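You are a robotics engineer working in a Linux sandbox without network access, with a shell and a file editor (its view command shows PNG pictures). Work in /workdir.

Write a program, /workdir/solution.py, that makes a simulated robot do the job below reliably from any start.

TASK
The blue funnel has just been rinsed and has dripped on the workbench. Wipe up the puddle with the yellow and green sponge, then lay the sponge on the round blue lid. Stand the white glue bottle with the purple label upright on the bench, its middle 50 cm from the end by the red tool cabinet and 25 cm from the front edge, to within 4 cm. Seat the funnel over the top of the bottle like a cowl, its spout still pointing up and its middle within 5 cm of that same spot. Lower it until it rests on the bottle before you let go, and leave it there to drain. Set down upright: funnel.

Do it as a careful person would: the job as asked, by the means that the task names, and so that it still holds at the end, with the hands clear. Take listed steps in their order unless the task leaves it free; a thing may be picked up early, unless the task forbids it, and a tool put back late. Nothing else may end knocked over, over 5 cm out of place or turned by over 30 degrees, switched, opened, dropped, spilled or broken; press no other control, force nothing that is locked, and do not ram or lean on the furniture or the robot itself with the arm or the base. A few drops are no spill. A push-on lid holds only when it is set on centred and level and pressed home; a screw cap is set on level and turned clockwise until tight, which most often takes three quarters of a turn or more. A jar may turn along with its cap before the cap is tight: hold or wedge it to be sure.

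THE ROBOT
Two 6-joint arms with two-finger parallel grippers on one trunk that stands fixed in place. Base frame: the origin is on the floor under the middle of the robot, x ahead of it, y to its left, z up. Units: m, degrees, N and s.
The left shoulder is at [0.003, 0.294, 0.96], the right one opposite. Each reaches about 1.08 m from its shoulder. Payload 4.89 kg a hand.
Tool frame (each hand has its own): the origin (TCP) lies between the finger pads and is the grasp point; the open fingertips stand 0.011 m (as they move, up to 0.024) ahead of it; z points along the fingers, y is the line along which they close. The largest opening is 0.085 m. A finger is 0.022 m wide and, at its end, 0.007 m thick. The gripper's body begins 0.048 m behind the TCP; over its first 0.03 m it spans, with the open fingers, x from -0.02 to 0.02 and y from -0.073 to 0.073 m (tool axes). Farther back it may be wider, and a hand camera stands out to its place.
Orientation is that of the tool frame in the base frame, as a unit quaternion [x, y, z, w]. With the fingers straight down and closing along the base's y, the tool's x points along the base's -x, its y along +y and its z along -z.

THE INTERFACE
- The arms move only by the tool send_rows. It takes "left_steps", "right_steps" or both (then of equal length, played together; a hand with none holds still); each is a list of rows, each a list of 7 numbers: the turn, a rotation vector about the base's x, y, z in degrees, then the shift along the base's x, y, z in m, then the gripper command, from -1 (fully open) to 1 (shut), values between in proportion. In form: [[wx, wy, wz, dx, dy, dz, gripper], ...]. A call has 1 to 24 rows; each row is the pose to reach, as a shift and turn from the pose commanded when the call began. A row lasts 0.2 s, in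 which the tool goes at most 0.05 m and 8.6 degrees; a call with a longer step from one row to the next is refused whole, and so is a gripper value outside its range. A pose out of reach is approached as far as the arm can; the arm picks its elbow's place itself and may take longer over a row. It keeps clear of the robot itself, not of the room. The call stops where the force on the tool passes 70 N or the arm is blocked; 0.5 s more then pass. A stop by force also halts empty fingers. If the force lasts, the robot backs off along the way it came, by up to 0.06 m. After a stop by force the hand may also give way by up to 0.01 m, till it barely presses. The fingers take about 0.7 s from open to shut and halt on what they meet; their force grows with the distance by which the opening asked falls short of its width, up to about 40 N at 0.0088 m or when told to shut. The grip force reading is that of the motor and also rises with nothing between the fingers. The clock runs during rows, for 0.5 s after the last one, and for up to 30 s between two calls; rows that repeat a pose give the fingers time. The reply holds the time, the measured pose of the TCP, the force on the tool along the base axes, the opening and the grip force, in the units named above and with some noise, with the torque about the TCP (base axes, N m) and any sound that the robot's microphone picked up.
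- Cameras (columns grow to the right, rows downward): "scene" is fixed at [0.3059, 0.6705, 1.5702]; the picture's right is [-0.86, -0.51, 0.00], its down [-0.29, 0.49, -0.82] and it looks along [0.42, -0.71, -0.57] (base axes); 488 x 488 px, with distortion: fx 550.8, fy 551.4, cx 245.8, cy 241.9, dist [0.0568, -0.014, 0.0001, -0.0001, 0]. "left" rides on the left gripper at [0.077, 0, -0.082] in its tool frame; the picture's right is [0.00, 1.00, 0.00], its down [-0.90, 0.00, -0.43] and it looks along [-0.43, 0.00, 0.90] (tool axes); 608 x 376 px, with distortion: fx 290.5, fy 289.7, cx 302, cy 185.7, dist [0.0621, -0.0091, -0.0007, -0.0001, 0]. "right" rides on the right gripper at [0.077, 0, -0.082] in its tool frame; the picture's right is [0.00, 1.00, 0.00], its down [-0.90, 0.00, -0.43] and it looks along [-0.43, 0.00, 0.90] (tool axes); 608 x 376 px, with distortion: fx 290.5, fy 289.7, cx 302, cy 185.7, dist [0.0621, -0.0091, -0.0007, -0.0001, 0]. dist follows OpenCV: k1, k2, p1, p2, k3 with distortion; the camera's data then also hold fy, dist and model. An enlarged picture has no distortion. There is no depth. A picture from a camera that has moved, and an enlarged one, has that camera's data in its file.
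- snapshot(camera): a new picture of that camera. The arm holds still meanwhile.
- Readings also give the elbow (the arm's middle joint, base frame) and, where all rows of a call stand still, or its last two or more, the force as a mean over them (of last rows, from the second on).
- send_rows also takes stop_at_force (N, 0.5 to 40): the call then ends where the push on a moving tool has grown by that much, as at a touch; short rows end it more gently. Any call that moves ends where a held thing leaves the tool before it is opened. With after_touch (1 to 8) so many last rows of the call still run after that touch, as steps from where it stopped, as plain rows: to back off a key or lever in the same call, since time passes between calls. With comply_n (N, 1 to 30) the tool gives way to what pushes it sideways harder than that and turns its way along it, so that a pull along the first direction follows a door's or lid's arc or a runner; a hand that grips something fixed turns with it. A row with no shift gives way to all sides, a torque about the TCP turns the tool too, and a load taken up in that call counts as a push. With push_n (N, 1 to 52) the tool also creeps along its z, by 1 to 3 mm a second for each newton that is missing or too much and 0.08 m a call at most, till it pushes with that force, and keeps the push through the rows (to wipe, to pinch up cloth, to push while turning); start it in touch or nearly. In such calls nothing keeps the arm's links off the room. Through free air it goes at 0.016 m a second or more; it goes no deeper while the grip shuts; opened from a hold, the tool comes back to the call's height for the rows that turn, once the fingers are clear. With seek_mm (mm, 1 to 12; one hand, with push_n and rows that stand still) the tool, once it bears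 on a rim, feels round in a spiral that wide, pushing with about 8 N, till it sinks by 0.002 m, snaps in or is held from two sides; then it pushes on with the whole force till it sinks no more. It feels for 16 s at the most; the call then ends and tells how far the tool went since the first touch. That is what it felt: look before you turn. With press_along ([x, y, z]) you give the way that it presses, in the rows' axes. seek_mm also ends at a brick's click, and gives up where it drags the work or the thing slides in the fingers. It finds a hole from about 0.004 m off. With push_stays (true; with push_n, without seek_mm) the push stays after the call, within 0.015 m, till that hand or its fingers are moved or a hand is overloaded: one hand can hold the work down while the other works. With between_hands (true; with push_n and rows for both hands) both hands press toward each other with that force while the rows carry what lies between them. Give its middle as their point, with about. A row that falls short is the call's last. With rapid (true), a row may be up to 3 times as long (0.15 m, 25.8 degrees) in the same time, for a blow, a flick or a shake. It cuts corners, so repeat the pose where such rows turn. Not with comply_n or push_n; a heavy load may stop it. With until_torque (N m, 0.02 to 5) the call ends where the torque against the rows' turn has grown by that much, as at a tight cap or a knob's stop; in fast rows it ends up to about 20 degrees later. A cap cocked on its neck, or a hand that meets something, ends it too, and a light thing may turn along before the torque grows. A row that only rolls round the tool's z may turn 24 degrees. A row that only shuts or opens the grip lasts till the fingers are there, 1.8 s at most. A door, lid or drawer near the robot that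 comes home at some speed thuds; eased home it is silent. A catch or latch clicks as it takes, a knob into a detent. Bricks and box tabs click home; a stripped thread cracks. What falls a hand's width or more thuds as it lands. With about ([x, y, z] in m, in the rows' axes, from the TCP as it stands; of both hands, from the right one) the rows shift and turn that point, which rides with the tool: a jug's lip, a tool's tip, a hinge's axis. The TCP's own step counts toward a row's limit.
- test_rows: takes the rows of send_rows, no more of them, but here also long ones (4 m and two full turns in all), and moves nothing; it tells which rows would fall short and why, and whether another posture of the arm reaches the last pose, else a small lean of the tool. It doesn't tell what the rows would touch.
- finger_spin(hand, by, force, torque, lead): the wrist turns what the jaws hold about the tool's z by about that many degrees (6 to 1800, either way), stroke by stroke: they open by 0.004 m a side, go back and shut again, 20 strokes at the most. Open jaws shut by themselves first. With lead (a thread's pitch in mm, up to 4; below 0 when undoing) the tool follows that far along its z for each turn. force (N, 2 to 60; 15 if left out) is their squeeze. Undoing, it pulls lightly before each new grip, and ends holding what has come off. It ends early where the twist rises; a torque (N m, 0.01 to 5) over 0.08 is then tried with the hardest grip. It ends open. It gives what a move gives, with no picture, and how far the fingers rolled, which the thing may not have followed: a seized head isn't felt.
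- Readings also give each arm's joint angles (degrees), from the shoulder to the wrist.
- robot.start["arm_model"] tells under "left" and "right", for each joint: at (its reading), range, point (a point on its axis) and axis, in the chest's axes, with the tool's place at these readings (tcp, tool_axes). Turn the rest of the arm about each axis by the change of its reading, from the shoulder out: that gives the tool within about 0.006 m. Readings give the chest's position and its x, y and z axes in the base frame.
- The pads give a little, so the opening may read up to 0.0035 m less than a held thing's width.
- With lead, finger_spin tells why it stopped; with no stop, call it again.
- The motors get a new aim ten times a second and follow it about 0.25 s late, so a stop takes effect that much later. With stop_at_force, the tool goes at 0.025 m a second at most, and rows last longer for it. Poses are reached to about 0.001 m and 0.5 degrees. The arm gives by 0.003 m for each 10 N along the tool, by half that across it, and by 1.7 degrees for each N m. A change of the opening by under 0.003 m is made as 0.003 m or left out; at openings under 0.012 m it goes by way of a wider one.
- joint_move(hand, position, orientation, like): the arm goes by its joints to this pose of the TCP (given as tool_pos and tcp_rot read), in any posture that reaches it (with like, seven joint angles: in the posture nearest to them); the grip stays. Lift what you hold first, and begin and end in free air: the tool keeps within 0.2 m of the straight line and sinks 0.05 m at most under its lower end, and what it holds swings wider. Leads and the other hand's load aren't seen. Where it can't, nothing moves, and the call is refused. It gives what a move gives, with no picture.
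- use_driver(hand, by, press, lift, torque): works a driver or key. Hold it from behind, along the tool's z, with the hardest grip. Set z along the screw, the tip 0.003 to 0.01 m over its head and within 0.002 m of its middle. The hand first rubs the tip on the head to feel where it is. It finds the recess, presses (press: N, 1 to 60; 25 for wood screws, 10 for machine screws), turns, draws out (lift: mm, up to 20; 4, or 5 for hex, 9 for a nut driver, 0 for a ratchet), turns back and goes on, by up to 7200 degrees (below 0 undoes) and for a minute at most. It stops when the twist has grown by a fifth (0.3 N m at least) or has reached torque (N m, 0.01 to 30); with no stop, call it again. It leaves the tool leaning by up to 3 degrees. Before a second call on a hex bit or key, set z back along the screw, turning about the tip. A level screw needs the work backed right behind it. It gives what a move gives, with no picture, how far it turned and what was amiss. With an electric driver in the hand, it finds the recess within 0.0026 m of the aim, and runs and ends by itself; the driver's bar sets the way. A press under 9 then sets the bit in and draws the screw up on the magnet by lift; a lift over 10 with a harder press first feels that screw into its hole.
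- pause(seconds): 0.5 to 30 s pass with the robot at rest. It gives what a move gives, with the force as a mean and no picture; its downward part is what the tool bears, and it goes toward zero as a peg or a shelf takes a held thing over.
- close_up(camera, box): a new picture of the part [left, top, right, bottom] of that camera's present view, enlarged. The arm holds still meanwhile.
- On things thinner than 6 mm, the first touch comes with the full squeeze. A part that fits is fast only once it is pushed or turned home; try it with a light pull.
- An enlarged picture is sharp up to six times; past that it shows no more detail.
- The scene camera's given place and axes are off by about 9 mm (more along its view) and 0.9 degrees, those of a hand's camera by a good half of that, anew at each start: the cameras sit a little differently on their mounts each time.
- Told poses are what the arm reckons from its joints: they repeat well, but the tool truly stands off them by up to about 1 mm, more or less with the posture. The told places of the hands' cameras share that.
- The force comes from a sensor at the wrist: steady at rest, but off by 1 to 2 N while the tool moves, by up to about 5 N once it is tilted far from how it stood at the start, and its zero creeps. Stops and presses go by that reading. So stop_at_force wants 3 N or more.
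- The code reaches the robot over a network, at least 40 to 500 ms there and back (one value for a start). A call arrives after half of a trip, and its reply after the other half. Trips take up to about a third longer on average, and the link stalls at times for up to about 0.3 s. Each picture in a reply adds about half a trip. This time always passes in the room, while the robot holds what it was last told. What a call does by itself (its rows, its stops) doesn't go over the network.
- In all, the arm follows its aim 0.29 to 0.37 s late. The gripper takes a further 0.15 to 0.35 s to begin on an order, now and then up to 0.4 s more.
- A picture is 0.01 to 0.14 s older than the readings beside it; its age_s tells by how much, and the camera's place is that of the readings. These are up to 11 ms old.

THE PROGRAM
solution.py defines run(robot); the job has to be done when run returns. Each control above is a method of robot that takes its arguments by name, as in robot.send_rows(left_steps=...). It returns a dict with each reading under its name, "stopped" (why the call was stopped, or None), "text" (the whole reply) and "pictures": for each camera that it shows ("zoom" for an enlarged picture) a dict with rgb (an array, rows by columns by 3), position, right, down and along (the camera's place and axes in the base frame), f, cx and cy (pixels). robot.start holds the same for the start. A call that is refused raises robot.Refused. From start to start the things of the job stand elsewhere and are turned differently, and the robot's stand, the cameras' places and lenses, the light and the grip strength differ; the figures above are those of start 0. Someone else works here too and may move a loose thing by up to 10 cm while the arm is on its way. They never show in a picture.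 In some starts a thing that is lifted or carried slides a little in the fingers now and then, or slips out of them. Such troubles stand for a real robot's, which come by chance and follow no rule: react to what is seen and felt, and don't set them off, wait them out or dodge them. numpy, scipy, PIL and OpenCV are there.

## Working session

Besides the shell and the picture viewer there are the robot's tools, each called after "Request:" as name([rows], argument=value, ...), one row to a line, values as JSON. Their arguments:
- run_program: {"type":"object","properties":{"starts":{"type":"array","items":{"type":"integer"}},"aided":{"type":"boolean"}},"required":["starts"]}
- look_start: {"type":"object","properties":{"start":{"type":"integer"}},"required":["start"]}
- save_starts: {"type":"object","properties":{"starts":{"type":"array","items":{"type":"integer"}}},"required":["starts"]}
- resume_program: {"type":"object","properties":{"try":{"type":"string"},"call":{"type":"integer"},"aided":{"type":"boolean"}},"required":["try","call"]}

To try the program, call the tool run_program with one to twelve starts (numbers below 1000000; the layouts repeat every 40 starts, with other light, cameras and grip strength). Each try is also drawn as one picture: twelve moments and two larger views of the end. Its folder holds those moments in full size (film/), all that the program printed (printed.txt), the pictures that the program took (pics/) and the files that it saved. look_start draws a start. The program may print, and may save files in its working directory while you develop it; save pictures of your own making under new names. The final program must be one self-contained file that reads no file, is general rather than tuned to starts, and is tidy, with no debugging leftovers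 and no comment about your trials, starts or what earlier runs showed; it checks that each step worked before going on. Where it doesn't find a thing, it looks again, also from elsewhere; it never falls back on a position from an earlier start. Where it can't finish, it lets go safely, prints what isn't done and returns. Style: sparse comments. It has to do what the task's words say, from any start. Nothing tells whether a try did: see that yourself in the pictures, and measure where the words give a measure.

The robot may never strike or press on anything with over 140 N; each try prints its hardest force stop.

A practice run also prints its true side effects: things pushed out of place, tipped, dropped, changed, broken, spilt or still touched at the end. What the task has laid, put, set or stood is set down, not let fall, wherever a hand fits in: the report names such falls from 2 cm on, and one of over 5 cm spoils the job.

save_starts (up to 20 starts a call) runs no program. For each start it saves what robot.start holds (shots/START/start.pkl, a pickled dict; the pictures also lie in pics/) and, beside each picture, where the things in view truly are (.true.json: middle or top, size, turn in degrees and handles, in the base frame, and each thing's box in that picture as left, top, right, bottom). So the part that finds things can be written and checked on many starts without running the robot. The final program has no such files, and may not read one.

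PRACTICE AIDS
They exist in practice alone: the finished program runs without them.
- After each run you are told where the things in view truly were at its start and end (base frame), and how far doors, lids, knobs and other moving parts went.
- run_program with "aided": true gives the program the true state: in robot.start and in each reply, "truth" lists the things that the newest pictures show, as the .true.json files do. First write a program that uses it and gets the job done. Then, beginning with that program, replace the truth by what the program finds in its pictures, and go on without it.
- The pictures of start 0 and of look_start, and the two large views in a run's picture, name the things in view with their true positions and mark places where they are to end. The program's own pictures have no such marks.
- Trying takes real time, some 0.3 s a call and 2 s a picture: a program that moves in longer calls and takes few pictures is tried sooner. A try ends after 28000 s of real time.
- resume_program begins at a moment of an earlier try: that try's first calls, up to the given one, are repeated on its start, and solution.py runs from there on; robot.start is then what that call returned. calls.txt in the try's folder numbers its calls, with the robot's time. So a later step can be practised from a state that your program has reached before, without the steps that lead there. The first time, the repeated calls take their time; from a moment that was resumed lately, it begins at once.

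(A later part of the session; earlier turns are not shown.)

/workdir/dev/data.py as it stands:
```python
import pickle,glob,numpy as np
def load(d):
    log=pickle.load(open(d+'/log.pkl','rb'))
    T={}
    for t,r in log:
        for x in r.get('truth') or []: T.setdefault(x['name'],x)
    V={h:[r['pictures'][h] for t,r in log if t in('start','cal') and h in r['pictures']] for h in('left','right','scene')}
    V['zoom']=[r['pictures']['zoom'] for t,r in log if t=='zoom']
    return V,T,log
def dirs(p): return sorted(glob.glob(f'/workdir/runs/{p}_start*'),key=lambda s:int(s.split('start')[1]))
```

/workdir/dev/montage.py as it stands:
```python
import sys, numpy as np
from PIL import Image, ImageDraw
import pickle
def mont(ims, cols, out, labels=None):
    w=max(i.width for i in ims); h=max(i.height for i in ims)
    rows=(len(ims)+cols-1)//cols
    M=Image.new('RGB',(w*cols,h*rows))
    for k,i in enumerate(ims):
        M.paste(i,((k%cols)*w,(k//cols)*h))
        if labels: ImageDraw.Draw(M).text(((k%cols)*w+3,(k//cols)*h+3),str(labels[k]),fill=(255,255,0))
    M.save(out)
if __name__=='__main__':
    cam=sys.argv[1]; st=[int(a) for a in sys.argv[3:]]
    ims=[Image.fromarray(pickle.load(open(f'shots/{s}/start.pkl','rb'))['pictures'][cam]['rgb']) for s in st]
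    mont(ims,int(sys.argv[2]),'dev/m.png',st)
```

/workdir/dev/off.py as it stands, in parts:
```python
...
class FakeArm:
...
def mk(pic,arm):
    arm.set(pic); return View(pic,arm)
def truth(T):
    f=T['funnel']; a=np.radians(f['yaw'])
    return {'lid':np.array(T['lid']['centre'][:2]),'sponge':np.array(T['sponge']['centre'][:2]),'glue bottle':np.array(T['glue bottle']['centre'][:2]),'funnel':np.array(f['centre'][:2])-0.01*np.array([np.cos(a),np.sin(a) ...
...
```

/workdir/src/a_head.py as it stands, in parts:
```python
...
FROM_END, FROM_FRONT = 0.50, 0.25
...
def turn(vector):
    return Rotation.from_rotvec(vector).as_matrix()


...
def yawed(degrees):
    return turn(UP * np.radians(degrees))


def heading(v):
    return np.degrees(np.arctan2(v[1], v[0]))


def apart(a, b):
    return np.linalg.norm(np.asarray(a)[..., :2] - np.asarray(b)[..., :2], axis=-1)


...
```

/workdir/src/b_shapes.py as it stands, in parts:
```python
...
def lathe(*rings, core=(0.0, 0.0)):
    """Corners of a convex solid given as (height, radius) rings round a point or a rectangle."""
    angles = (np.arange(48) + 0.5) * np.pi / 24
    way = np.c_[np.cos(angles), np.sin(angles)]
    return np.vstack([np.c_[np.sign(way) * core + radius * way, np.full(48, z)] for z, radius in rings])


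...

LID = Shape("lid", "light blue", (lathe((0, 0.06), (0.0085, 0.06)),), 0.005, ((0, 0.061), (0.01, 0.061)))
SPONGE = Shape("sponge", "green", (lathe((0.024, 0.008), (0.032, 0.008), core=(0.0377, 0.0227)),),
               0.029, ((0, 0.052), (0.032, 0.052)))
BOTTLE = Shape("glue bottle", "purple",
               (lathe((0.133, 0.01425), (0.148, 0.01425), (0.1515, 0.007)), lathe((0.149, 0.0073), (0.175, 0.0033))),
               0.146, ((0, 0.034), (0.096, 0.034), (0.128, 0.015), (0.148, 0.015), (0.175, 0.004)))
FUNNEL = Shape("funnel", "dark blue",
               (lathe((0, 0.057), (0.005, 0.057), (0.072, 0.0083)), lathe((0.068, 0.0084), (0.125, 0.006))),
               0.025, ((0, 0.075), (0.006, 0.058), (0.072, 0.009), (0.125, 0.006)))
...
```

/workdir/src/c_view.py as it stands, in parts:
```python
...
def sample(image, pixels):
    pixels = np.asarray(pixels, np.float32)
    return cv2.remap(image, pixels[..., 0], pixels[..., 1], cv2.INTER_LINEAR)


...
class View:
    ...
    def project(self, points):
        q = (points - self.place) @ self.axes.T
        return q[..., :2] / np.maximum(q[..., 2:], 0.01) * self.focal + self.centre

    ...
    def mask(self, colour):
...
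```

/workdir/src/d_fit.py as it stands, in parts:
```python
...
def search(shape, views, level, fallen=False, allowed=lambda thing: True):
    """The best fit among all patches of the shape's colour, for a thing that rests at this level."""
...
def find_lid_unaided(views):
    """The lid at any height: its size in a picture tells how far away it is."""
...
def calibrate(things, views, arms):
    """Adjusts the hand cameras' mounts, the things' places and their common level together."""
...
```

View /workdir/dev/m.png

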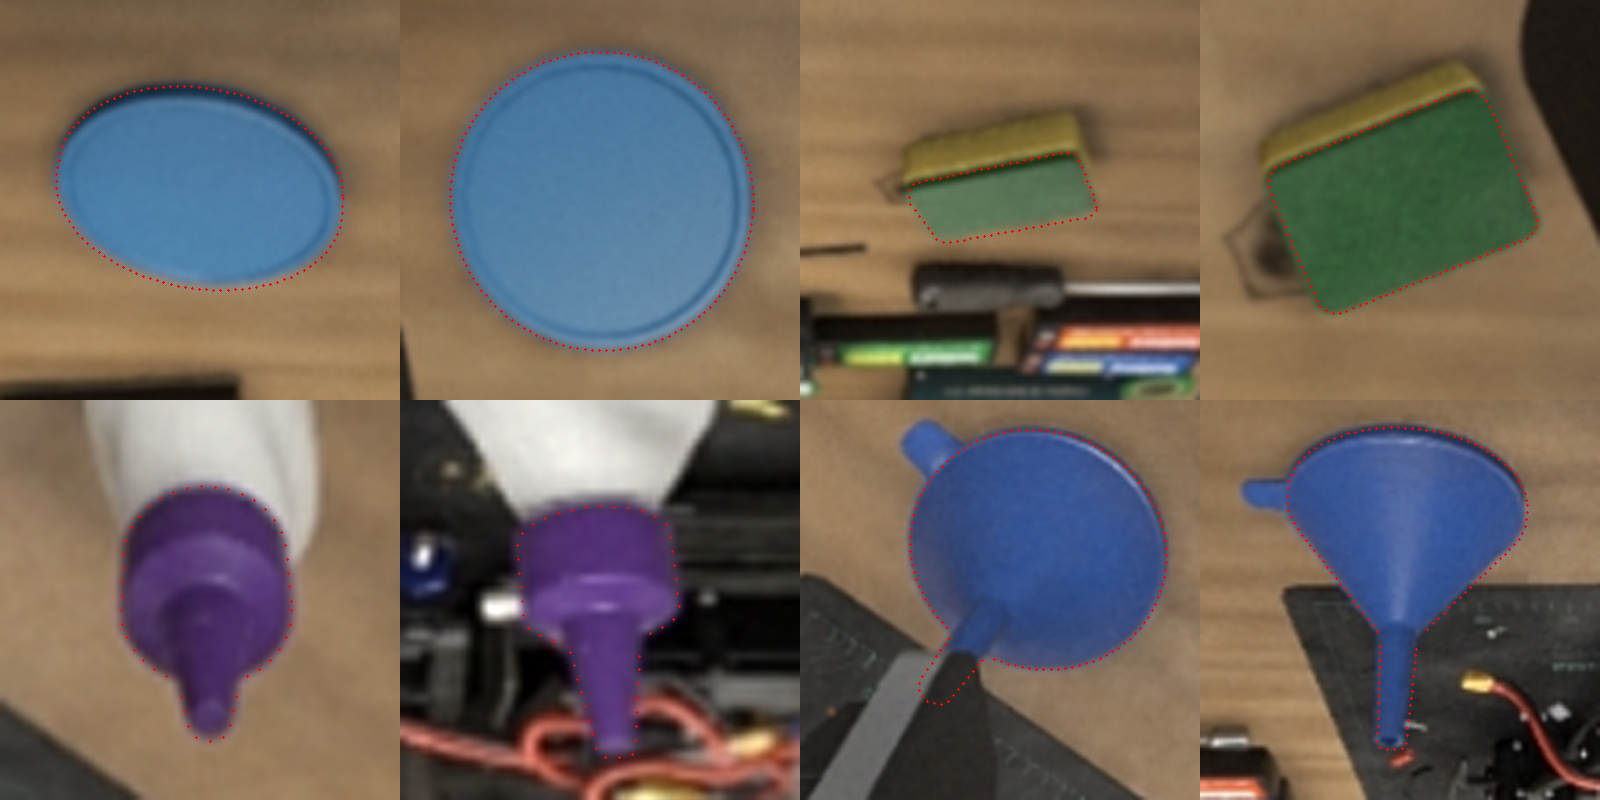

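```bash
cd /workdir; python3 - <<'E'
s=open('src/b_shapes.py').read()
s=s.replace('lathe((0, 0.06), (0.0085, 0.06))','lathe((0, 0.0595), (0.0085, 0.0595))').replace('(0, 0.057), (0.005, 0.057)','(0, 0.0567), (0.005, 0.0567)')
s=s.replace('lathe((0.024, 0.008), (0.032, 0.008), core=(0.0377, 0.0227))','lathe((0.027, 0.008), (0.032, 0.008), core=(0.038, 0.023))')
open('src/b_shapes.py','w').write(s)
s=open('src/a_head.py').read()
s=s.replace("return Rotation.from_rotvec(vector).as_matrix()","return cv2.Rodrigues(np.array(vector, float))[0]")
open('src/a_head.py','w').write(s)
E
cat > src/e_bench.py <<'E'
# ---------------------------------------------------------------- the bench top

CELL = 0.002
GRID = np.stack(np.meshgrid(np.arange(0.25, 1.15, CELL), np.arange(-0.9, 0.9, CELL), indexing="ij"), axis=-1)


def cell_of(points):
    cells = np.round((np.asarray(points)[..., :2] - GRID[0, 0]) / CELL).astype(int)
    return tuple(np.moveaxis(np.clip(cells, 0, np.array(GRID.shape[:2]) - 1), -1, 0))


def grown(mask, cells):
    return ndimage.distance_transform_edt(~mask) <= cells if mask.any() else mask


def local_mean(values, mask, cells):
    weight = mask.astype(np.float32)
    return cv2.GaussianBlur(values * weight, (0, 0), cells) / (cv2.GaussianBlur(weight, (0, 0), cells) + 1e-6)


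class Plan:
    """A picture laid flat on the bench top, in colour ratios that do not depend on the light's strength."""

    def __init__(self, view, level, wood_near):
        points = np.dstack([GRID, np.full(GRID.shape[:2], level)])
        pixels = view.project(points)
        self.camera = view.place
        self.seen = (sample(view.valid, pixels) > 0.99) & (view.depth(points) > 0.05)
        self.red = sample(view.mask("red"), pixels) > 0.5
        r, g, b = np.moveaxis(np.log(cv2.GaussianBlur(sample(view.rgb, pixels), (0, 0), 1.0) + 0.01), 2, 0)
        self.redness, self.warmth, self.light = r - g, r - b, g
        likely = self.seen & (self.redness > 0.1) & (self.redness < 0.45) & (g > b) & (apart(GRID, wood_near) < 0.3)
        self.wood = np.zeros(self.seen.shape, np.float32)
        if likely.sum() > 500:
            odd = np.maximum(np.abs(self.warmth - np.median(self.warmth[likely])),
                             2 * np.abs(self.redness - np.median(self.redness[likely])))
            self.wood = np.clip((0.33 - odd) / 0.12, 0, 1) * (g > np.median(g[likely]) - 1.1) * self.seen

    def greyness(self):
        """How much less red than the wood about it each cell is; NaN where there is no bare wood."""
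        bare = ~grown(self.wood < 0.3, 3)
        dry = bare
        for _ in range(3):
            grey = local_mean(self.redness, dry, 18) - self.redness
            dry = bare & ~grown(bare & (grey > 0.022), 2)
        shade = self.light - local_mean(self.light, dry, 18)
        return np.where(bare, np.where(shade > -0.3, grey, 0), np.nan)


def find_edge(plans, inside, outward):
    """The bench's edge beyond a point on it: unit normal pointing inward, offset, and length seen."""
    best = (None, None, 0.0)
    for plan in plans:
        for angle in np.arange(-8, 8.1, 0.5):
            normal = -(yawed(angle) @ outward)[:2]
            across, along = np.meshgrid(np.arange(-0.45, 0, CELL), np.arange(-0.4, 0.4, 2 * CELL), indexing="ij")
            spots = inside[:2] + across[..., None] * normal + along[..., None] * normal[::-1] * [1, -1]
            cells = cell_of(spots)
            wood, other = (ndimage.uniform_filter1d(a[cells], 3, axis=0) for a in (plan.wood, plan.seen - plan.wood))
            length = (wood[4:] * other[:-4]).sum(axis=1) * 2 * CELL
            offsets = inside[:2] @ normal + across[2:-2, 0]
            # From outside the edge a camera would take the bench's side for its top.
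            length[offsets > plan.camera[:2] @ normal + 0.02] = 0
            if length.max() > best[2]:
                best = (normal, offsets[length > 0.9 * length.max()].mean(), length.max())
    return best


def wet_patches(plans):
    """Cells of each sharply bounded grey patch on the wood, the clearest first."""
    layers = np.array([plan.greyness() for plan in plans])
    seen = np.isfinite(layers).any(axis=0)
    grey = np.zeros(seen.shape)
    grey[seen] = np.nanmedian(layers[:, seen], axis=0)
    labels, count = ndimage.label(ndimage.binary_opening(ndimage.binary_fill_holes(grey > 0.033), np.ones((3, 3))))
    patches = []
    for label in range(1, count + 1):
        patch = labels == label
        if patch.sum() < 20:
            continue
        depth = ndimage.distance_transform_edt(patch) - ndimage.distance_transform_edt(~patch)
        within, around = seen & (depth > 1.5) & (depth < 5), seen & (depth < -1.5) & (depth > -5)
        if within.any() and around.sum() > 0.5 * ((depth < -1.5) & (depth > -5)).sum():
            step = np.median(grey[within]) - np.percentile(grey[around], 70)
            if step > 0.032:
                patches.append((step * np.sqrt(patch.sum()), GRID[patch]))
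    return [cells for _, cells in sorted(patches, key=lambda patch: -patch[0])]


E
cat > dev/t4.py <<'E'
exec(open('/workdir/dev/off.py').read())
np.set_printoptions(precision=1,suppress=True,linewidth=200)
ims=[]
for d in dirs('006'):
    V,T,_=load(d); arms=[FakeArm('left'),FakeArm('right')]; tr=truth(T)
    vs=[mk(p,a) for a in arms for p in V[a.side]]
    lid=find_lid_unaided(vs[4:]); z=lid.place[2]
    th=[lid]+[search(s,vs,z) for s in(SPONGE,BOTTLE,FUNNEL)]
    th=calibrate(th,vs,arms); lid=th[0]; z=lid.place[2]
    t0=time.time()
    pl=[Plan(v,z,lid.place) for v in vs]
    f=find_edge(pl[4:],lid.place,np.array([-1.,0,0])); e=find_edge(pl[4:],lid.place,np.array([0,-1.,0]))
    spot=np.linalg.solve([f[0],e[0]],[f[1]+FROM_FRONT,e[1]+FROM_END]); t1=time.time()
    P=wet_patches(pl[4:])
    print(d[-2:],(spot-tr['lid']-[0.1,0.28])*1000,'len %.2f %.2f'%(f[2],e[2]),'ang %.1f %.1f'%(heading(f[0]),heading(e[0])),[((p.mean(0)-tr['lid'])*1000,len(p)) for p in P],'t %.1f %.1f'%(t1-t0,time.time()-t1))
    L=np.array([p.greyness() for p in pl[4:]]); import warnings; warnings.simplefilter('ignore'); g=np.nanmedian(L,0)
    c=cell_of(lid.place); sl=(slice(c[0]-90,c[0]+150),slice(c[1]-130,c[1]+330))
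    im=np.dstack([np.nan_to_num(np.clip(100+g*2000,0,255))]*3).astype(np.uint8)
    ims.append(im[sl])
from montage import mont; from PIL import Image
mont([Image.fromarray(i) for i in ims],3,'dev/m.png')
E
python3 dev/t4.py
```

```text
40 [1.4 0.3] len 0.54 0.47 ang -0.0 89.5 [(array([-18.9, 184. ]), 1127), (array([355.7, 189.5]), 102)] t 2.7 1.1
41 [-1.8  0.9] len 0.46 0.41 ang -0.0 90.0 [(array([-21.2, 183.9]), 1079), (array([500.7, 258.9]), 214)] t 2.7 1.2
42 [-2.7  3. ] len 0.39 0.46 ang -0.0 90.0 [(array([-183.8, -159.1]), 623), (array([ -24.6, -243.9]), 1356), (array([-20.4, 183.7]), 1087), (array([328.9, 306.3]), 76), (array([330., 341.]), 20), (array([100. , 618.8]), 29), (array([330.5, 272.6]), 25)] t 2.7 1.8
43 [ 1.  -0.5] len 0.42 0.44 ang -0.0 89.5 [(array([-19.5, 184.2]), 1116), (array([329.4, 312. ]), 202), (array([498.1, 243.6]), 162)] t 2.6 1.5
44 [-4.7  3.7] len 0.56 0.41 ang 0.5 90.0 [(array([-21.8, 184.7]), 1111)] t 2.3 1.2
45 [-3.2 -0.8] len 0.44 0.46 ang -0.0 89.5 [(array([-21.4, 183.8]), 1093), (array([-28.8, 660.8]), 467), (array([325.3, 287.6]), 48), (array([352.5, 191.2]), 79), (array([123.4, 703.1]), 21)] t 1.9 1.2
46 [-0.3  0.7] len 0.60 0.49 ang -0.0 90.0 [(array([-20.7, 182.7]), 1159)] t 2.8 1.3
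47 [-3.2  1. ] len 0.56 0.44 ang -0.0 90.0 [(array([-21.9, 183.8]), 1102)] t 2.9 1.5
48 [-3.3  8.9] len 0.37 0.43 ang -0.0 90.0 [(array([-21.9, 187.1]), 1098), (array([ 106.2, -321.1]), 393), (array([327.5, 325.2]), 172), (array([-157. , -167.8]), 67), (array([324.2, 267.6]), 28)] t 2.9 2.0
49 [0.5 4.2] len 0.51 0.43 ang -0.0 90.0 [(array([-20.7, 184.3]), 1074), (array([327.8, 314.1]), 154), (array([324.6, 270.6]), 35), (array([352.6, 194. ]), 60)] t 2.1 1.1
50 [-3.1  5.3] len 0.45 0.45 ang -0.0 90.0 [(array([-21.3, 183.4]), 1087), (array([-26.1, 633.7]), 144), (array([326.3, 292. ]), 24), (array([326.3, 316. ]), 24), (array([  1.3, 669.9]), 28)] t 2.6 1.5
51 [-0.1  5.4] len 0.62 0.50 ang -0.0 90.0 [(array([-21.9, 184.8]), 1139), (array([231., -80.]), 20), (array([353.6, 189.1]), 89)] t 2.8 1.4
```

View /workdir/dev/m.png

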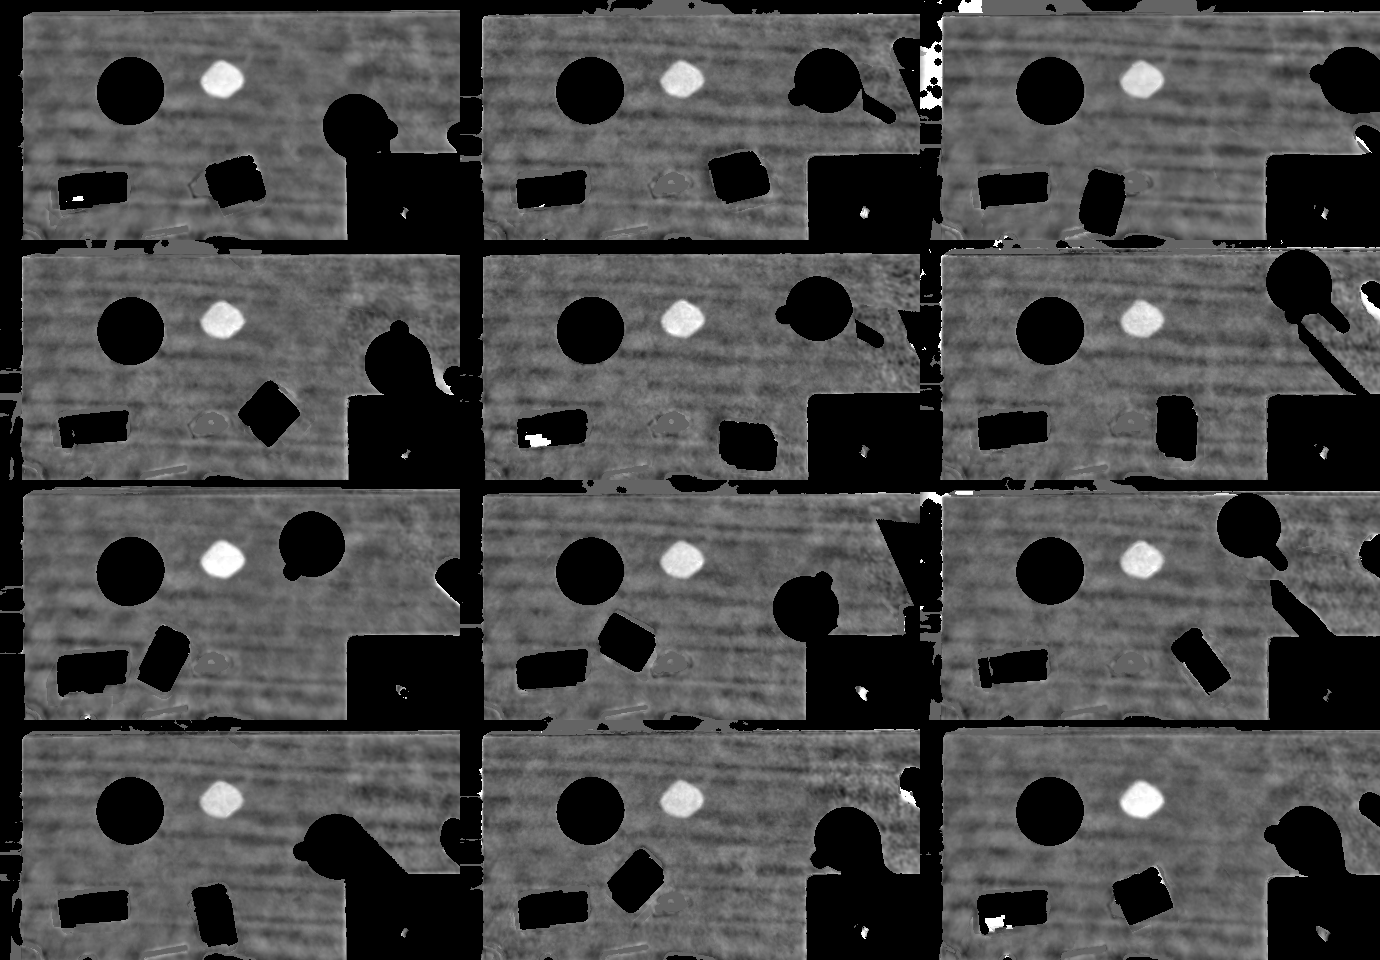

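```bash
cd /workdir && ls . src dev runs && cat src/a_head.py src/b_shapes.py src/c_view.py
```

```text
.:
dev
pics
runs
shots
solution.py
src
start0

dev:
data.py
ev.py
ex1.py
ex2.py
ex3.py
ex4.py
kin.py
lib0.py
m.png
m2.png
montage.py
mp.py
off.py
prof.py
t1.py
t2.py
t3.py
t4.py

runs:
002_start0
003_start0
004_start1
004_start2
004_start3
004_start4
004_start5
004_start6
005_start10
005_start11
005_start12
005_start13
005_start14
005_start15
005_start16
005_start17
005_start18
005_start7
005_start8
005_start9
006_start40
006_start41
006_start42
006_start43
006_start44
006_start45
006_start46
006_start47
006_start48
006_start49
006_start50
006_start51

src:
a_head.py
b_shapes.py
c_view.py
d_fit.py
e_bench.py
"""Wipe up the puddle, lay the sponge on the lid, stand the glue bottle on its spot and seat the funnel on it."""
import itertools
from dataclasses import dataclass, replace
from functools import cached_property

import cv2
import numpy as np
from scipy import ndimage, sparse
from scipy.sparse.csgraph import dijkstra
from scipy.spatial.transform import Rotation

UP = np.array([0.0, 0.0, 1.0])
FROM_END, FROM_FRONT = 0.50, 0.25
OPEN = 0.085


class Setback(Exception):
    """A step did not work; it may be tried again after a fresh look."""


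def unit(v):
    return v / np.linalg.norm(v)


def turn(vector):
    return cv2.Rodrigues(np.array(vector, float))[0]


def turn_between(a, b):
    return Rotation.from_matrix(b @ a.T).as_rotvec()


def yawed(degrees):
    return turn(UP * np.radians(degrees))


def heading(v):
    return np.degrees(np.arctan2(v[1], v[0]))


def apart(a, b):
    return np.linalg.norm(np.asarray(a)[..., :2] - np.asarray(b)[..., :2], axis=-1)


def at_height(p, z):
    return np.array([p[0], p[1], z])


def pointing(azimuth, lean):
    """Tool axes with the fingers down, then leant outward along the azimuth."""
    return yawed(azimuth) @ turn([0, -np.radians(lean), 0]) @ np.diag([-1.0, 1.0, -1.0])


# ---------------------------------------------------------------- shapes

def lathe(*rings, core=(0.0, 0.0)):
    """Corners of a convex solid given as (height, radius) rings round a point or a rectangle."""
    angles = (np.arange(48) + 0.5) * np.pi / 24
    way = np.c_[np.cos(angles), np.sin(angles)]
    return np.vstack([np.c_[np.sign(way) * core + radius * way, np.full(48, z)] for z, radius in rings])


@dataclass(frozen=True, eq=False)
class Shape:
    name: str
    colour: str
    parts: tuple
    eye: float  # height of the middle of the coloured parts
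    profile: tuple  # (height, radius) of the room that the whole thing takes


LID = Shape("lid", "light blue", (lathe((0, 0.0595), (0.0085, 0.0595)),), 0.005, ((0, 0.061), (0.01, 0.061)))
SPONGE = Shape("sponge", "green", (lathe((0.027, 0.008), (0.032, 0.008), core=(0.038, 0.023)),),
               0.029, ((0, 0.052), (0.032, 0.052)))
BOTTLE = Shape("glue bottle", "purple",
               (lathe((0.133, 0.01425), (0.148, 0.01425), (0.1515, 0.007)), lathe((0.149, 0.0073), (0.175, 0.0033))),
               0.146, ((0, 0.034), (0.096, 0.034), (0.128, 0.015), (0.148, 0.015), (0.175, 0.004)))
FUNNEL = Shape("funnel", "dark blue",
               (lathe((0, 0.0567), (0.005, 0.0567), (0.072, 0.0083)), lathe((0.068, 0.0084), (0.125, 0.006))),
               0.025, ((0, 0.075), (0.006, 0.058), (0.072, 0.009), (0.125, 0.006)))


@dataclass(eq=False)
class Thing:
    shape: Shape
    place: np.ndarray  # middle of its foot
    axes: np.ndarray
    match: float = 0.0

    def point(self, height):
        return self.place + height * self.axes[:, 2]

    @property
    def tilt(self):
        return np.degrees(np.arccos(np.clip(self.axes[2, 2], -1, 1)))

    @property
    def parts(self):
        return [part @ self.axes.T + self.place for part in self.shape.parts]

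    def moved(self, step):
        """Shifted by step[:3] and turned by step[3:] about its coloured middle."""
        axes = turn(step[3:]) @ self.axes
        return replace(self, place=self.point(self.shape.eye) + step[:3] - self.shape.eye * axes[:, 2], axes=axes)

    def distance(self, points):
        offset = points - self.place
        height = offset @ self.axes[:, 2]
        radius = np.linalg.norm(offset - height[:, None] * self.axes[:, 2], axis=1)
        levels, radii = np.array(self.shape.profile).T
        slices = np.linspace(0, levels[-1], 18)
        beside = np.maximum(radius[:, None] - np.interp(slices, levels, radii), 0)
        return np.hypot(beside, height[:, None] - slices).min(axis=1)


# ---------------------------------------------------------------- pictures

COLOURS = {  # hue from, hue to, least saturation, least brightness
    "light blue": (190, 218, 0.15, 0.10),
    "dark blue": (213, 250, 0.22, 0.05),
    "purple": (250, 315, 0.30, 0.06),
    "green": (80, 160, 0.13, 0.08),
    "red": (-15, 10, 0.55, 0.12),
}


def sample(image, pixels):
    pixels = np.asarray(pixels, np.float32)
    return cv2.remap(image, pixels[..., 0], pixels[..., 1], cv2.INTER_LINEAR)


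def fingertip(width):
    """How far the fingertips stand ahead of the TCP at this opening."""
    return 0.024 - 0.013 * (width / OPEN) ** 2


class View:
    """A picture without distortion, with the place and axes of its camera."""

    def __init__(self, picture, arm=None):
        self.arm = arm
        self.told_place = np.array(picture["position"], float)
        self.told_axes = Rotation.from_matrix([picture[k] for k in ("right", "down", "along")]).as_matrix()
        self.focal = np.array([picture["f"], picture.get("fy", picture["f"])])
        self.centre = np.array([picture["cx"], picture["cy"]])
        self.rgb = np.asarray(picture["rgb"], np.float32) / 255
        self.size = np.array(self.rgb.shape[1::-1])
        self.valid = np.ones(self.rgb.shape[:2], np.float32)
        if picture.get("dist") is not None:
            matrix = np.array([[self.focal[0], 0, self.centre[0]], [0, self.focal[1], self.centre[1]], [0, 0, 1]])
            self.rgb, self.valid = (cv2.undistort(a, matrix, np.array(picture["dist"], float)) for a in (self.rgb, self.valid))
        self.masks = {}
        self.remount()
        if arm:
            self.valid[self.silhouette(arm.fingers())] = 0
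        self.valid = cv2.erode((self.valid > 0.99).astype(np.float32), np.ones((3, 3)), borderValue=0)

    def remount(self):
        error = self.arm.mount_error if self.arm else np.zeros(6)
        self.place = self.told_place + error[:3] @ self.told_axes
        self.axes = turn(error[3:]).T @ self.told_axes

    def depth(self, points):
        return (points - self.place) @ self.axes[2]

    def project(self, points):
        q = (points - self.place) @ self.axes.T
        return q[..., :2] / np.maximum(q[..., 2:], 0.01) * self.focal + self.centre

    def ray(self, pixel):
        return np.r_[(np.asarray(pixel) - self.centre) / self.focal, 1] @ self.axes

    def on_level(self, pixel, z):
        ray = self.ray(pixel)
        return self.place + ray * (z - self.place[2]) / min(ray[2], -1e-3)

    def silhouette(self, parts, margin=0):
        canvas = np.zeros(self.size[::-1] + 2 * margin, np.uint8)
        for part in parts:
            pixels = np.clip(self.project(part) + margin, -4000, 4000)
            cv2.fillConvexPoly(canvas, cv2.convexHull(np.round(pixels * 8).astype(np.int32)), 1, shift=3)
        return canvas.astype(bool)

    @cached_property
    def hsv(self):
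        return cv2.cvtColor(cv2.GaussianBlur(self.rgb, (0, 0), 0.8), cv2.COLOR_RGB2HSV)

    def mask(self, colour):
        if colour not in self.masks:
            low, high, saturation, brightness = COLOURS[colour]
            h, s, v = np.moveaxis(self.hsv, 2, 0)
            mask = ((h - low) % 360 < high - low) & (s > saturation) & (v > brightness) & (self.valid > 0)
            mask = cv2.morphologyEx(mask.astype(np.uint8), cv2.MORPH_CLOSE, np.ones((3, 3)))
            self.masks[colour] = cv2.morphologyEx(mask, cv2.MORPH_OPEN, np.ones((2, 2))).astype(np.float32)
        return self.masks[colour]

    def blobs(self, colour, most=6):
        """Middles and areas of the largest patches of a colour."""
        _, _, stats, middles = cv2.connectedComponentsWithStats(self.mask(colour).astype(np.uint8))
        order = 1 + np.argsort(-stats[1:, cv2.CC_STAT_AREA])[:most]
        return [(middles[i], stats[i, cv2.CC_STAT_AREA]) for i in order if stats[i, cv2.CC_STAT_AREA] > 25]
```

```bash
cd /workdir && cat src/d_fit.py src/e_bench.py
```

```text
# ---------------------------------------------------------------- fitting shapes to pictures

STANDING = np.array([0.05, 0.05, 1e-5, 1e-5, 1e-5, 0.5])  # how freely a fit may shift (m) and turn (rad)
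LOOSE = np.array([0.05, 0.05, 0.03, 0.3, 0.3, 0.3])


def outline(view, thing):
    """Points on the thing's visible outline, and the outward direction of each in the picture."""
    hulls = []
    for part in thing.parts:
        if view.depth(part).min() < 0.02:
            return np.zeros((0, 3)), np.zeros((0, 2))
        pixels = view.project(part)
        order = cv2.convexHull(pixels.astype(np.float32), returnPoints=False)[:, 0]
        sides = np.roll(pixels[order], -1, axis=0) - pixels[order]
        lengths = np.linalg.norm(sides, axis=1) + 1e-9
        hulls.append((part[order], pixels[order], sides[:, ::-1] * [1, -1] / lengths[:, None], lengths))
    spacing = max(2.0, sum(hull[3].sum() for hull in hulls) / 250)
    points, normals = [], []
    for hull in hulls:
        corners, _, outward, lengths = hull
        along = np.interp(np.arange(0, lengths.sum(), spacing), np.r_[0, np.cumsum(lengths)], np.arange(len(lengths) + 1))
        side = np.minimum(along.astype(int), len(lengths) - 1)
        spots = corners[side] + (along - side)[:, None] * (np.roll(corners, -1, axis=0) - corners)[side]
        free = np.ones(len(spots), bool)
        for other in hulls:
            if other is not hull:
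                free &= (view.project(spots) @ other[2].T - (other[1] * other[2]).sum(axis=1)).max(axis=1) > 1
        points.append(spots[free])
        normals.append(outward[side][free])
    return np.vstack(points), np.vstack(normals)


def edge_gaps(view, thing, reach):
    """Pixel gaps from outline points to the colour's edge, their slopes per metre of shift, and the points."""
    points, normals = outline(view, thing)
    if not len(points):
        return np.zeros(0), points, points
    pixels = view.project(points)
    steps = np.arange(-reach - 1, reach + 2)
    line = pixels[:, None] + steps[None, :, None] * normals[:, None]
    inside, valid = sample(view.mask(thing.shape.colour), line) > 0.5, sample(view.valid, line) > 0.99
    edge = inside[:, :-2] & ~inside[:, 1:-1] & ~inside[:, 2:] & valid[:, 1:-1] & valid[:, 2:]
    found = edge.any(axis=1) & valid[:, reach + 1]
    gaps = steps[np.where(edge, np.abs(steps[:-2] + 0.5), np.inf).argmin(axis=1)] + 0.5
    if reach <= 4:
        # The true edge is where the colour is halfway between inside and outside.
        span = np.linspace(-3, 3, 13)
        colours = sample(view.rgb, pixels[:, None] + (gaps[:, None] + span)[..., None] * normals[:, None])
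        contrast = colours[:, :2].mean(axis=1) - colours[:, -2:].mean(axis=1)
        strength = (contrast ** 2).sum(axis=1) + 1e-9
        share = ((colours - colours[:, -2:].mean(axis=1, keepdims=True)) * contrast[:, None]).sum(axis=2) / strength[:, None]
        gaps = gaps + np.where(strength > 0.003, 6.5 * (np.clip(share, 0, 1).mean(axis=1) - 0.5), 0)
    pull = normals * view.focal
    slopes = np.c_[pull, -(normals * (pixels - view.centre)).sum(axis=1)] @ view.axes / view.depth(points)[:, None]
    return gaps[found], slopes[found], points[found]


def weights(gaps, reach):
    return 1 / np.sqrt(1 + (gaps / max(0.7, reach / 3)) ** 2)


def pose_slopes(thing, slopes, points):
    return np.c_[slopes, np.cross(points - thing.point(thing.shape.eye), slopes)]


def match(thing, views):
    """From 0 to 1: how well the thing's outline holds its colour and parts it from the surroundings."""
    total = seen = 0.0
    for view in views:
        points, normals = outline(view, thing)
        if len(points) < 8:
            continue
        probes = view.project(points)[:, None] + np.array([-2, 3])[None, :, None] * normals[:, None]
        visible = sample(view.valid, probes).min(axis=1) > 0.99
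        colour = sample(view.mask(thing.shape.colour), probes)
        total += (np.clip(colour[:, 0] - colour[:, 1], 0, 1) * visible).mean()
        seen += visible.mean()
    return total / (seen + 0.05 * len(views)) if views else 0.0


def fit(thing, views, freedom, reaches=(24, 16, 12, 8, 6, 4, 3, 3)):
    """The thing moved so that its outline lies on the edges of its colour."""
    drift = np.zeros(6)
    for reach in reaches:
        rows, wanted = [np.eye(6)], [-drift / freedom]
        for view in views:
            gaps, slopes, points = edge_gaps(view, thing, reach)
            weight = weights(gaps, reach) / max(1.0, reach / 2)
            rows.append(pose_slopes(thing, slopes, points) * freedom * weight[:, None])
            wanted.append(gaps * weight)
        step = np.linalg.lstsq(np.vstack(rows), np.concatenate(wanted), rcond=None)[0] * freedom
        drift += step
        thing = thing.moved(step)
    return replace(thing, match=match(thing, views))


def resting_poses(shape, fallen):
    """The ways that a thing can rest on the bench: axes, and the height of its coloured middle."""
    if not fallen:
        return [(yawed(yaw), shape.eye) for yaw in ((0, 45, 90, 135) if shape is SPONGE else (0,))]
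    pitch, height = {BOTTLE: (90, 0.022), FUNNEL: (112, 0.044)}[shape]
    return [(yawed(yaw) @ turn([0, np.radians(pitch), 0]), height) for yaw in range(0, 360, 45)]


def search(shape, views, level, fallen=False, allowed=lambda thing: True):
    """The best fit among all patches of the shape's colour, for a thing that rests at this level."""
    guesses = []
    for view in views:
        for pixel, area in view.blobs(shape.colour):
            for axes, height in resting_poses(shape, fallen):
                guess = Thing(shape, view.on_level(pixel, level + height) - shape.eye * axes[:, 2], axes)
                if allowed(guess) and 0.3 < area / (view.silhouette(guess.parts).sum() + 1) < 3:
                    guess = fit(guess, [view], STANDING, (16, 8, 6))
                    guesses.append(replace(guess, match=match(guess, views)))
    guesses.sort(key=lambda thing: -thing.match)
    fits = [thing for thing in (fit(guess, views, STANDING) for guess in guesses[:4]) if allowed(thing)]
    return max(fits, key=lambda thing: thing.match, default=None)


def find_lid_unaided(views):
    """The lid at any height: its size in a picture tells how far away it is."""
    fits = []
    for view in views:
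        for pixel, area in view.blobs(LID.colour, 3):
            ray = view.ray(pixel)
            depth = view.focal[0] * LID.profile[0][1] * np.sqrt(np.pi * abs(ray[2]) / area)
            guess = fit(Thing(LID, view.place + depth * ray, np.eye(3)), [view], STANDING + [0, 0, 0.05, 0, 0, 0], (16, 8, 6))
            fits.append(fit(guess, views, STANDING + [0, 0, 0.05, 0, 0, 0]))
    return max(fits, key=lambda thing: thing.match, default=None)


def calibrate(things, views, arms):
    """Adjusts the hand cameras' mounts, the things' places and their common level together."""
    mount_spread = np.repeat([0.003, 0.006], 3)
    first = 6 * len(arms)
    count = first + 3 * len(things) + 1
    spread = np.r_[np.tile(mount_spread, len(arms)), np.tile([0.05, 0.05, 0.5], len(things)), 0.05]
    for reach in (10, 8, 6, 4, 4, 3, 3):
        rows, wanted = [np.eye(count)], [np.zeros(count)]
        wanted[0][:first] = -np.concatenate([arm.mount_error / mount_spread for arm in arms])
        for view, (i, thing) in itertools.product(views, enumerate(things)):
            gaps, slopes, points = edge_gaps(view, thing, reach)
            own = pose_slopes(thing, slopes, points)
            row = np.zeros((len(gaps), count))
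            k = 6 * arms.index(view.arm)
            row[:, k:k + 6] = -np.c_[slopes @ view.axes.T, np.cross(points - view.place, slopes) @ view.axes.T]
            row[:, first + 3 * i:first + 3 * i + 3] = own[:, [0, 1, 5]]
            row[:, -1] = own[:, 2]
            weight = weights(gaps, reach) * 8 / np.sqrt(len(gaps) + 40)
            rows.append(row * spread * weight[:, None])
            wanted.append(gaps * weight)
        step = np.linalg.lstsq(np.vstack(rows), np.concatenate(wanted), rcond=None)[0] * spread
        for arm, change in zip(arms, step[:first].reshape(-1, 6)):
            arm.mount_error = arm.mount_error + change
        for view in views:
            view.remount()
        things = [thing.moved(np.array([x, y, step[-1], 0, 0, yaw]))
                  for thing, (x, y, yaw) in zip(things, step[first:-1].reshape(-1, 3))]
    return things


# ---------------------------------------------------------------- the bench top

CELL = 0.002
GRID = np.stack(np.meshgrid(np.arange(0.25, 1.15, CELL), np.arange(-0.9, 0.9, CELL), indexing="ij"), axis=-1)


def cell_of(points):
    cells = np.round((np.asarray(points)[..., :2] - GRID[0, 0]) / CELL).astype(int)
    return tuple(np.moveaxis(np.clip(cells, 0, np.array(GRID.shape[:2]) - 1), -1, 0))


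def grown(mask, cells):
    return ndimage.distance_transform_edt(~mask) <= cells if mask.any() else mask


def local_mean(values, mask, cells):
    weight = mask.astype(np.float32)
    return cv2.GaussianBlur(values * weight, (0, 0), cells) / (cv2.GaussianBlur(weight, (0, 0), cells) + 1e-6)


class Plan:
    """A picture laid flat on the bench top, in colour ratios that do not depend on the light's strength."""

    def __init__(self, view, level, wood_near):
        points = np.dstack([GRID, np.full(GRID.shape[:2], level)])
        pixels = view.project(points)
        self.camera = view.place
        self.seen = (sample(view.valid, pixels) > 0.99) & (view.depth(points) > 0.05)
        self.red = sample(view.mask("red"), pixels) > 0.5
        r, g, b = np.moveaxis(np.log(cv2.GaussianBlur(sample(view.rgb, pixels), (0, 0), 1.0) + 0.01), 2, 0)
        self.redness, self.warmth, self.light = r - g, r - b, g
        likely = self.seen & (self.redness > 0.1) & (self.redness < 0.45) & (g > b) & (apart(GRID, wood_near) < 0.3)
        self.wood = np.zeros(self.seen.shape, np.float32)
        if likely.sum() > 500:
            odd = np.maximum(np.abs(self.warmth - np.median(self.warmth[likely])),
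                             2 * np.abs(self.redness - np.median(self.redness[likely])))
            self.wood = np.clip((0.33 - odd) / 0.12, 0, 1) * (g > np.median(g[likely]) - 1.1) * self.seen

    def greyness(self):
        """How much less red than the wood about it each cell is; NaN where there is no bare wood."""
        bare = ~grown(self.wood < 0.3, 3)
        dry = bare
        for _ in range(3):
            grey = local_mean(self.redness, dry, 18) - self.redness
            dry = bare & ~grown(bare & (grey > 0.022), 2)
        shade = self.light - local_mean(self.light, dry, 18)
        return np.where(bare, np.where(shade > -0.3, grey, 0), np.nan)


def find_edge(plans, inside, outward):
    """The bench's edge beyond a point on it: unit normal pointing inward, offset, and length seen."""
    best = (None, None, 0.0)
    for plan in plans:
        for angle in np.arange(-8, 8.1, 0.5):
            normal = -(yawed(angle) @ outward)[:2]
            across, along = np.meshgrid(np.arange(-0.45, 0, CELL), np.arange(-0.4, 0.4, 2 * CELL), indexing="ij")
            spots = inside[:2] + across[..., None] * normal + along[..., None] * normal[::-1] * [1, -1]
            cells = cell_of(spots)
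            wood, other = (ndimage.uniform_filter1d(a[cells], 3, axis=0) for a in (plan.wood, plan.seen - plan.wood))
            length = (wood[4:] * other[:-4]).sum(axis=1) * 2 * CELL
            offsets = inside[:2] @ normal + across[2:-2, 0]
            # From outside the edge a camera would take the bench's side for its top.
            length[offsets > plan.camera[:2] @ normal + 0.02] = 0
            if length.max() > best[2]:
                best = (normal, offsets[length > 0.9 * length.max()].mean(), length.max())
    return best


def wet_patches(plans):
    """Cells of each sharply bounded grey patch on the wood, the clearest first."""
    layers = np.array([plan.greyness() for plan in plans])
    seen = np.isfinite(layers).any(axis=0)
    grey = np.zeros(seen.shape)
    grey[seen] = np.nanmedian(layers[:, seen], axis=0)
    labels, count = ndimage.label(ndimage.binary_opening(ndimage.binary_fill_holes(grey > 0.033), np.ones((3, 3))))
    patches = []
    for label in range(1, count + 1):
        patch = labels == label
        if patch.sum() < 20:
            continue
        depth = ndimage.distance_transform_edt(patch) - ndimage.distance_transform_edt(~patch)
        within, around = seen & (depth > 1.5) & (depth < 5), seen & (depth < -1.5) & (depth > -5)
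        if within.any() and around.sum() > 0.5 * ((depth < -1.5) & (depth > -5)).sum():
            step = np.median(grey[within]) - np.percentile(grey[around], 70)
            if step > 0.032:
                patches.append((step * np.sqrt(patch.sum()), GRID[patch]))
    return [cells for _, cells in sorted(patches, key=lambda patch: -patch[0])]
```

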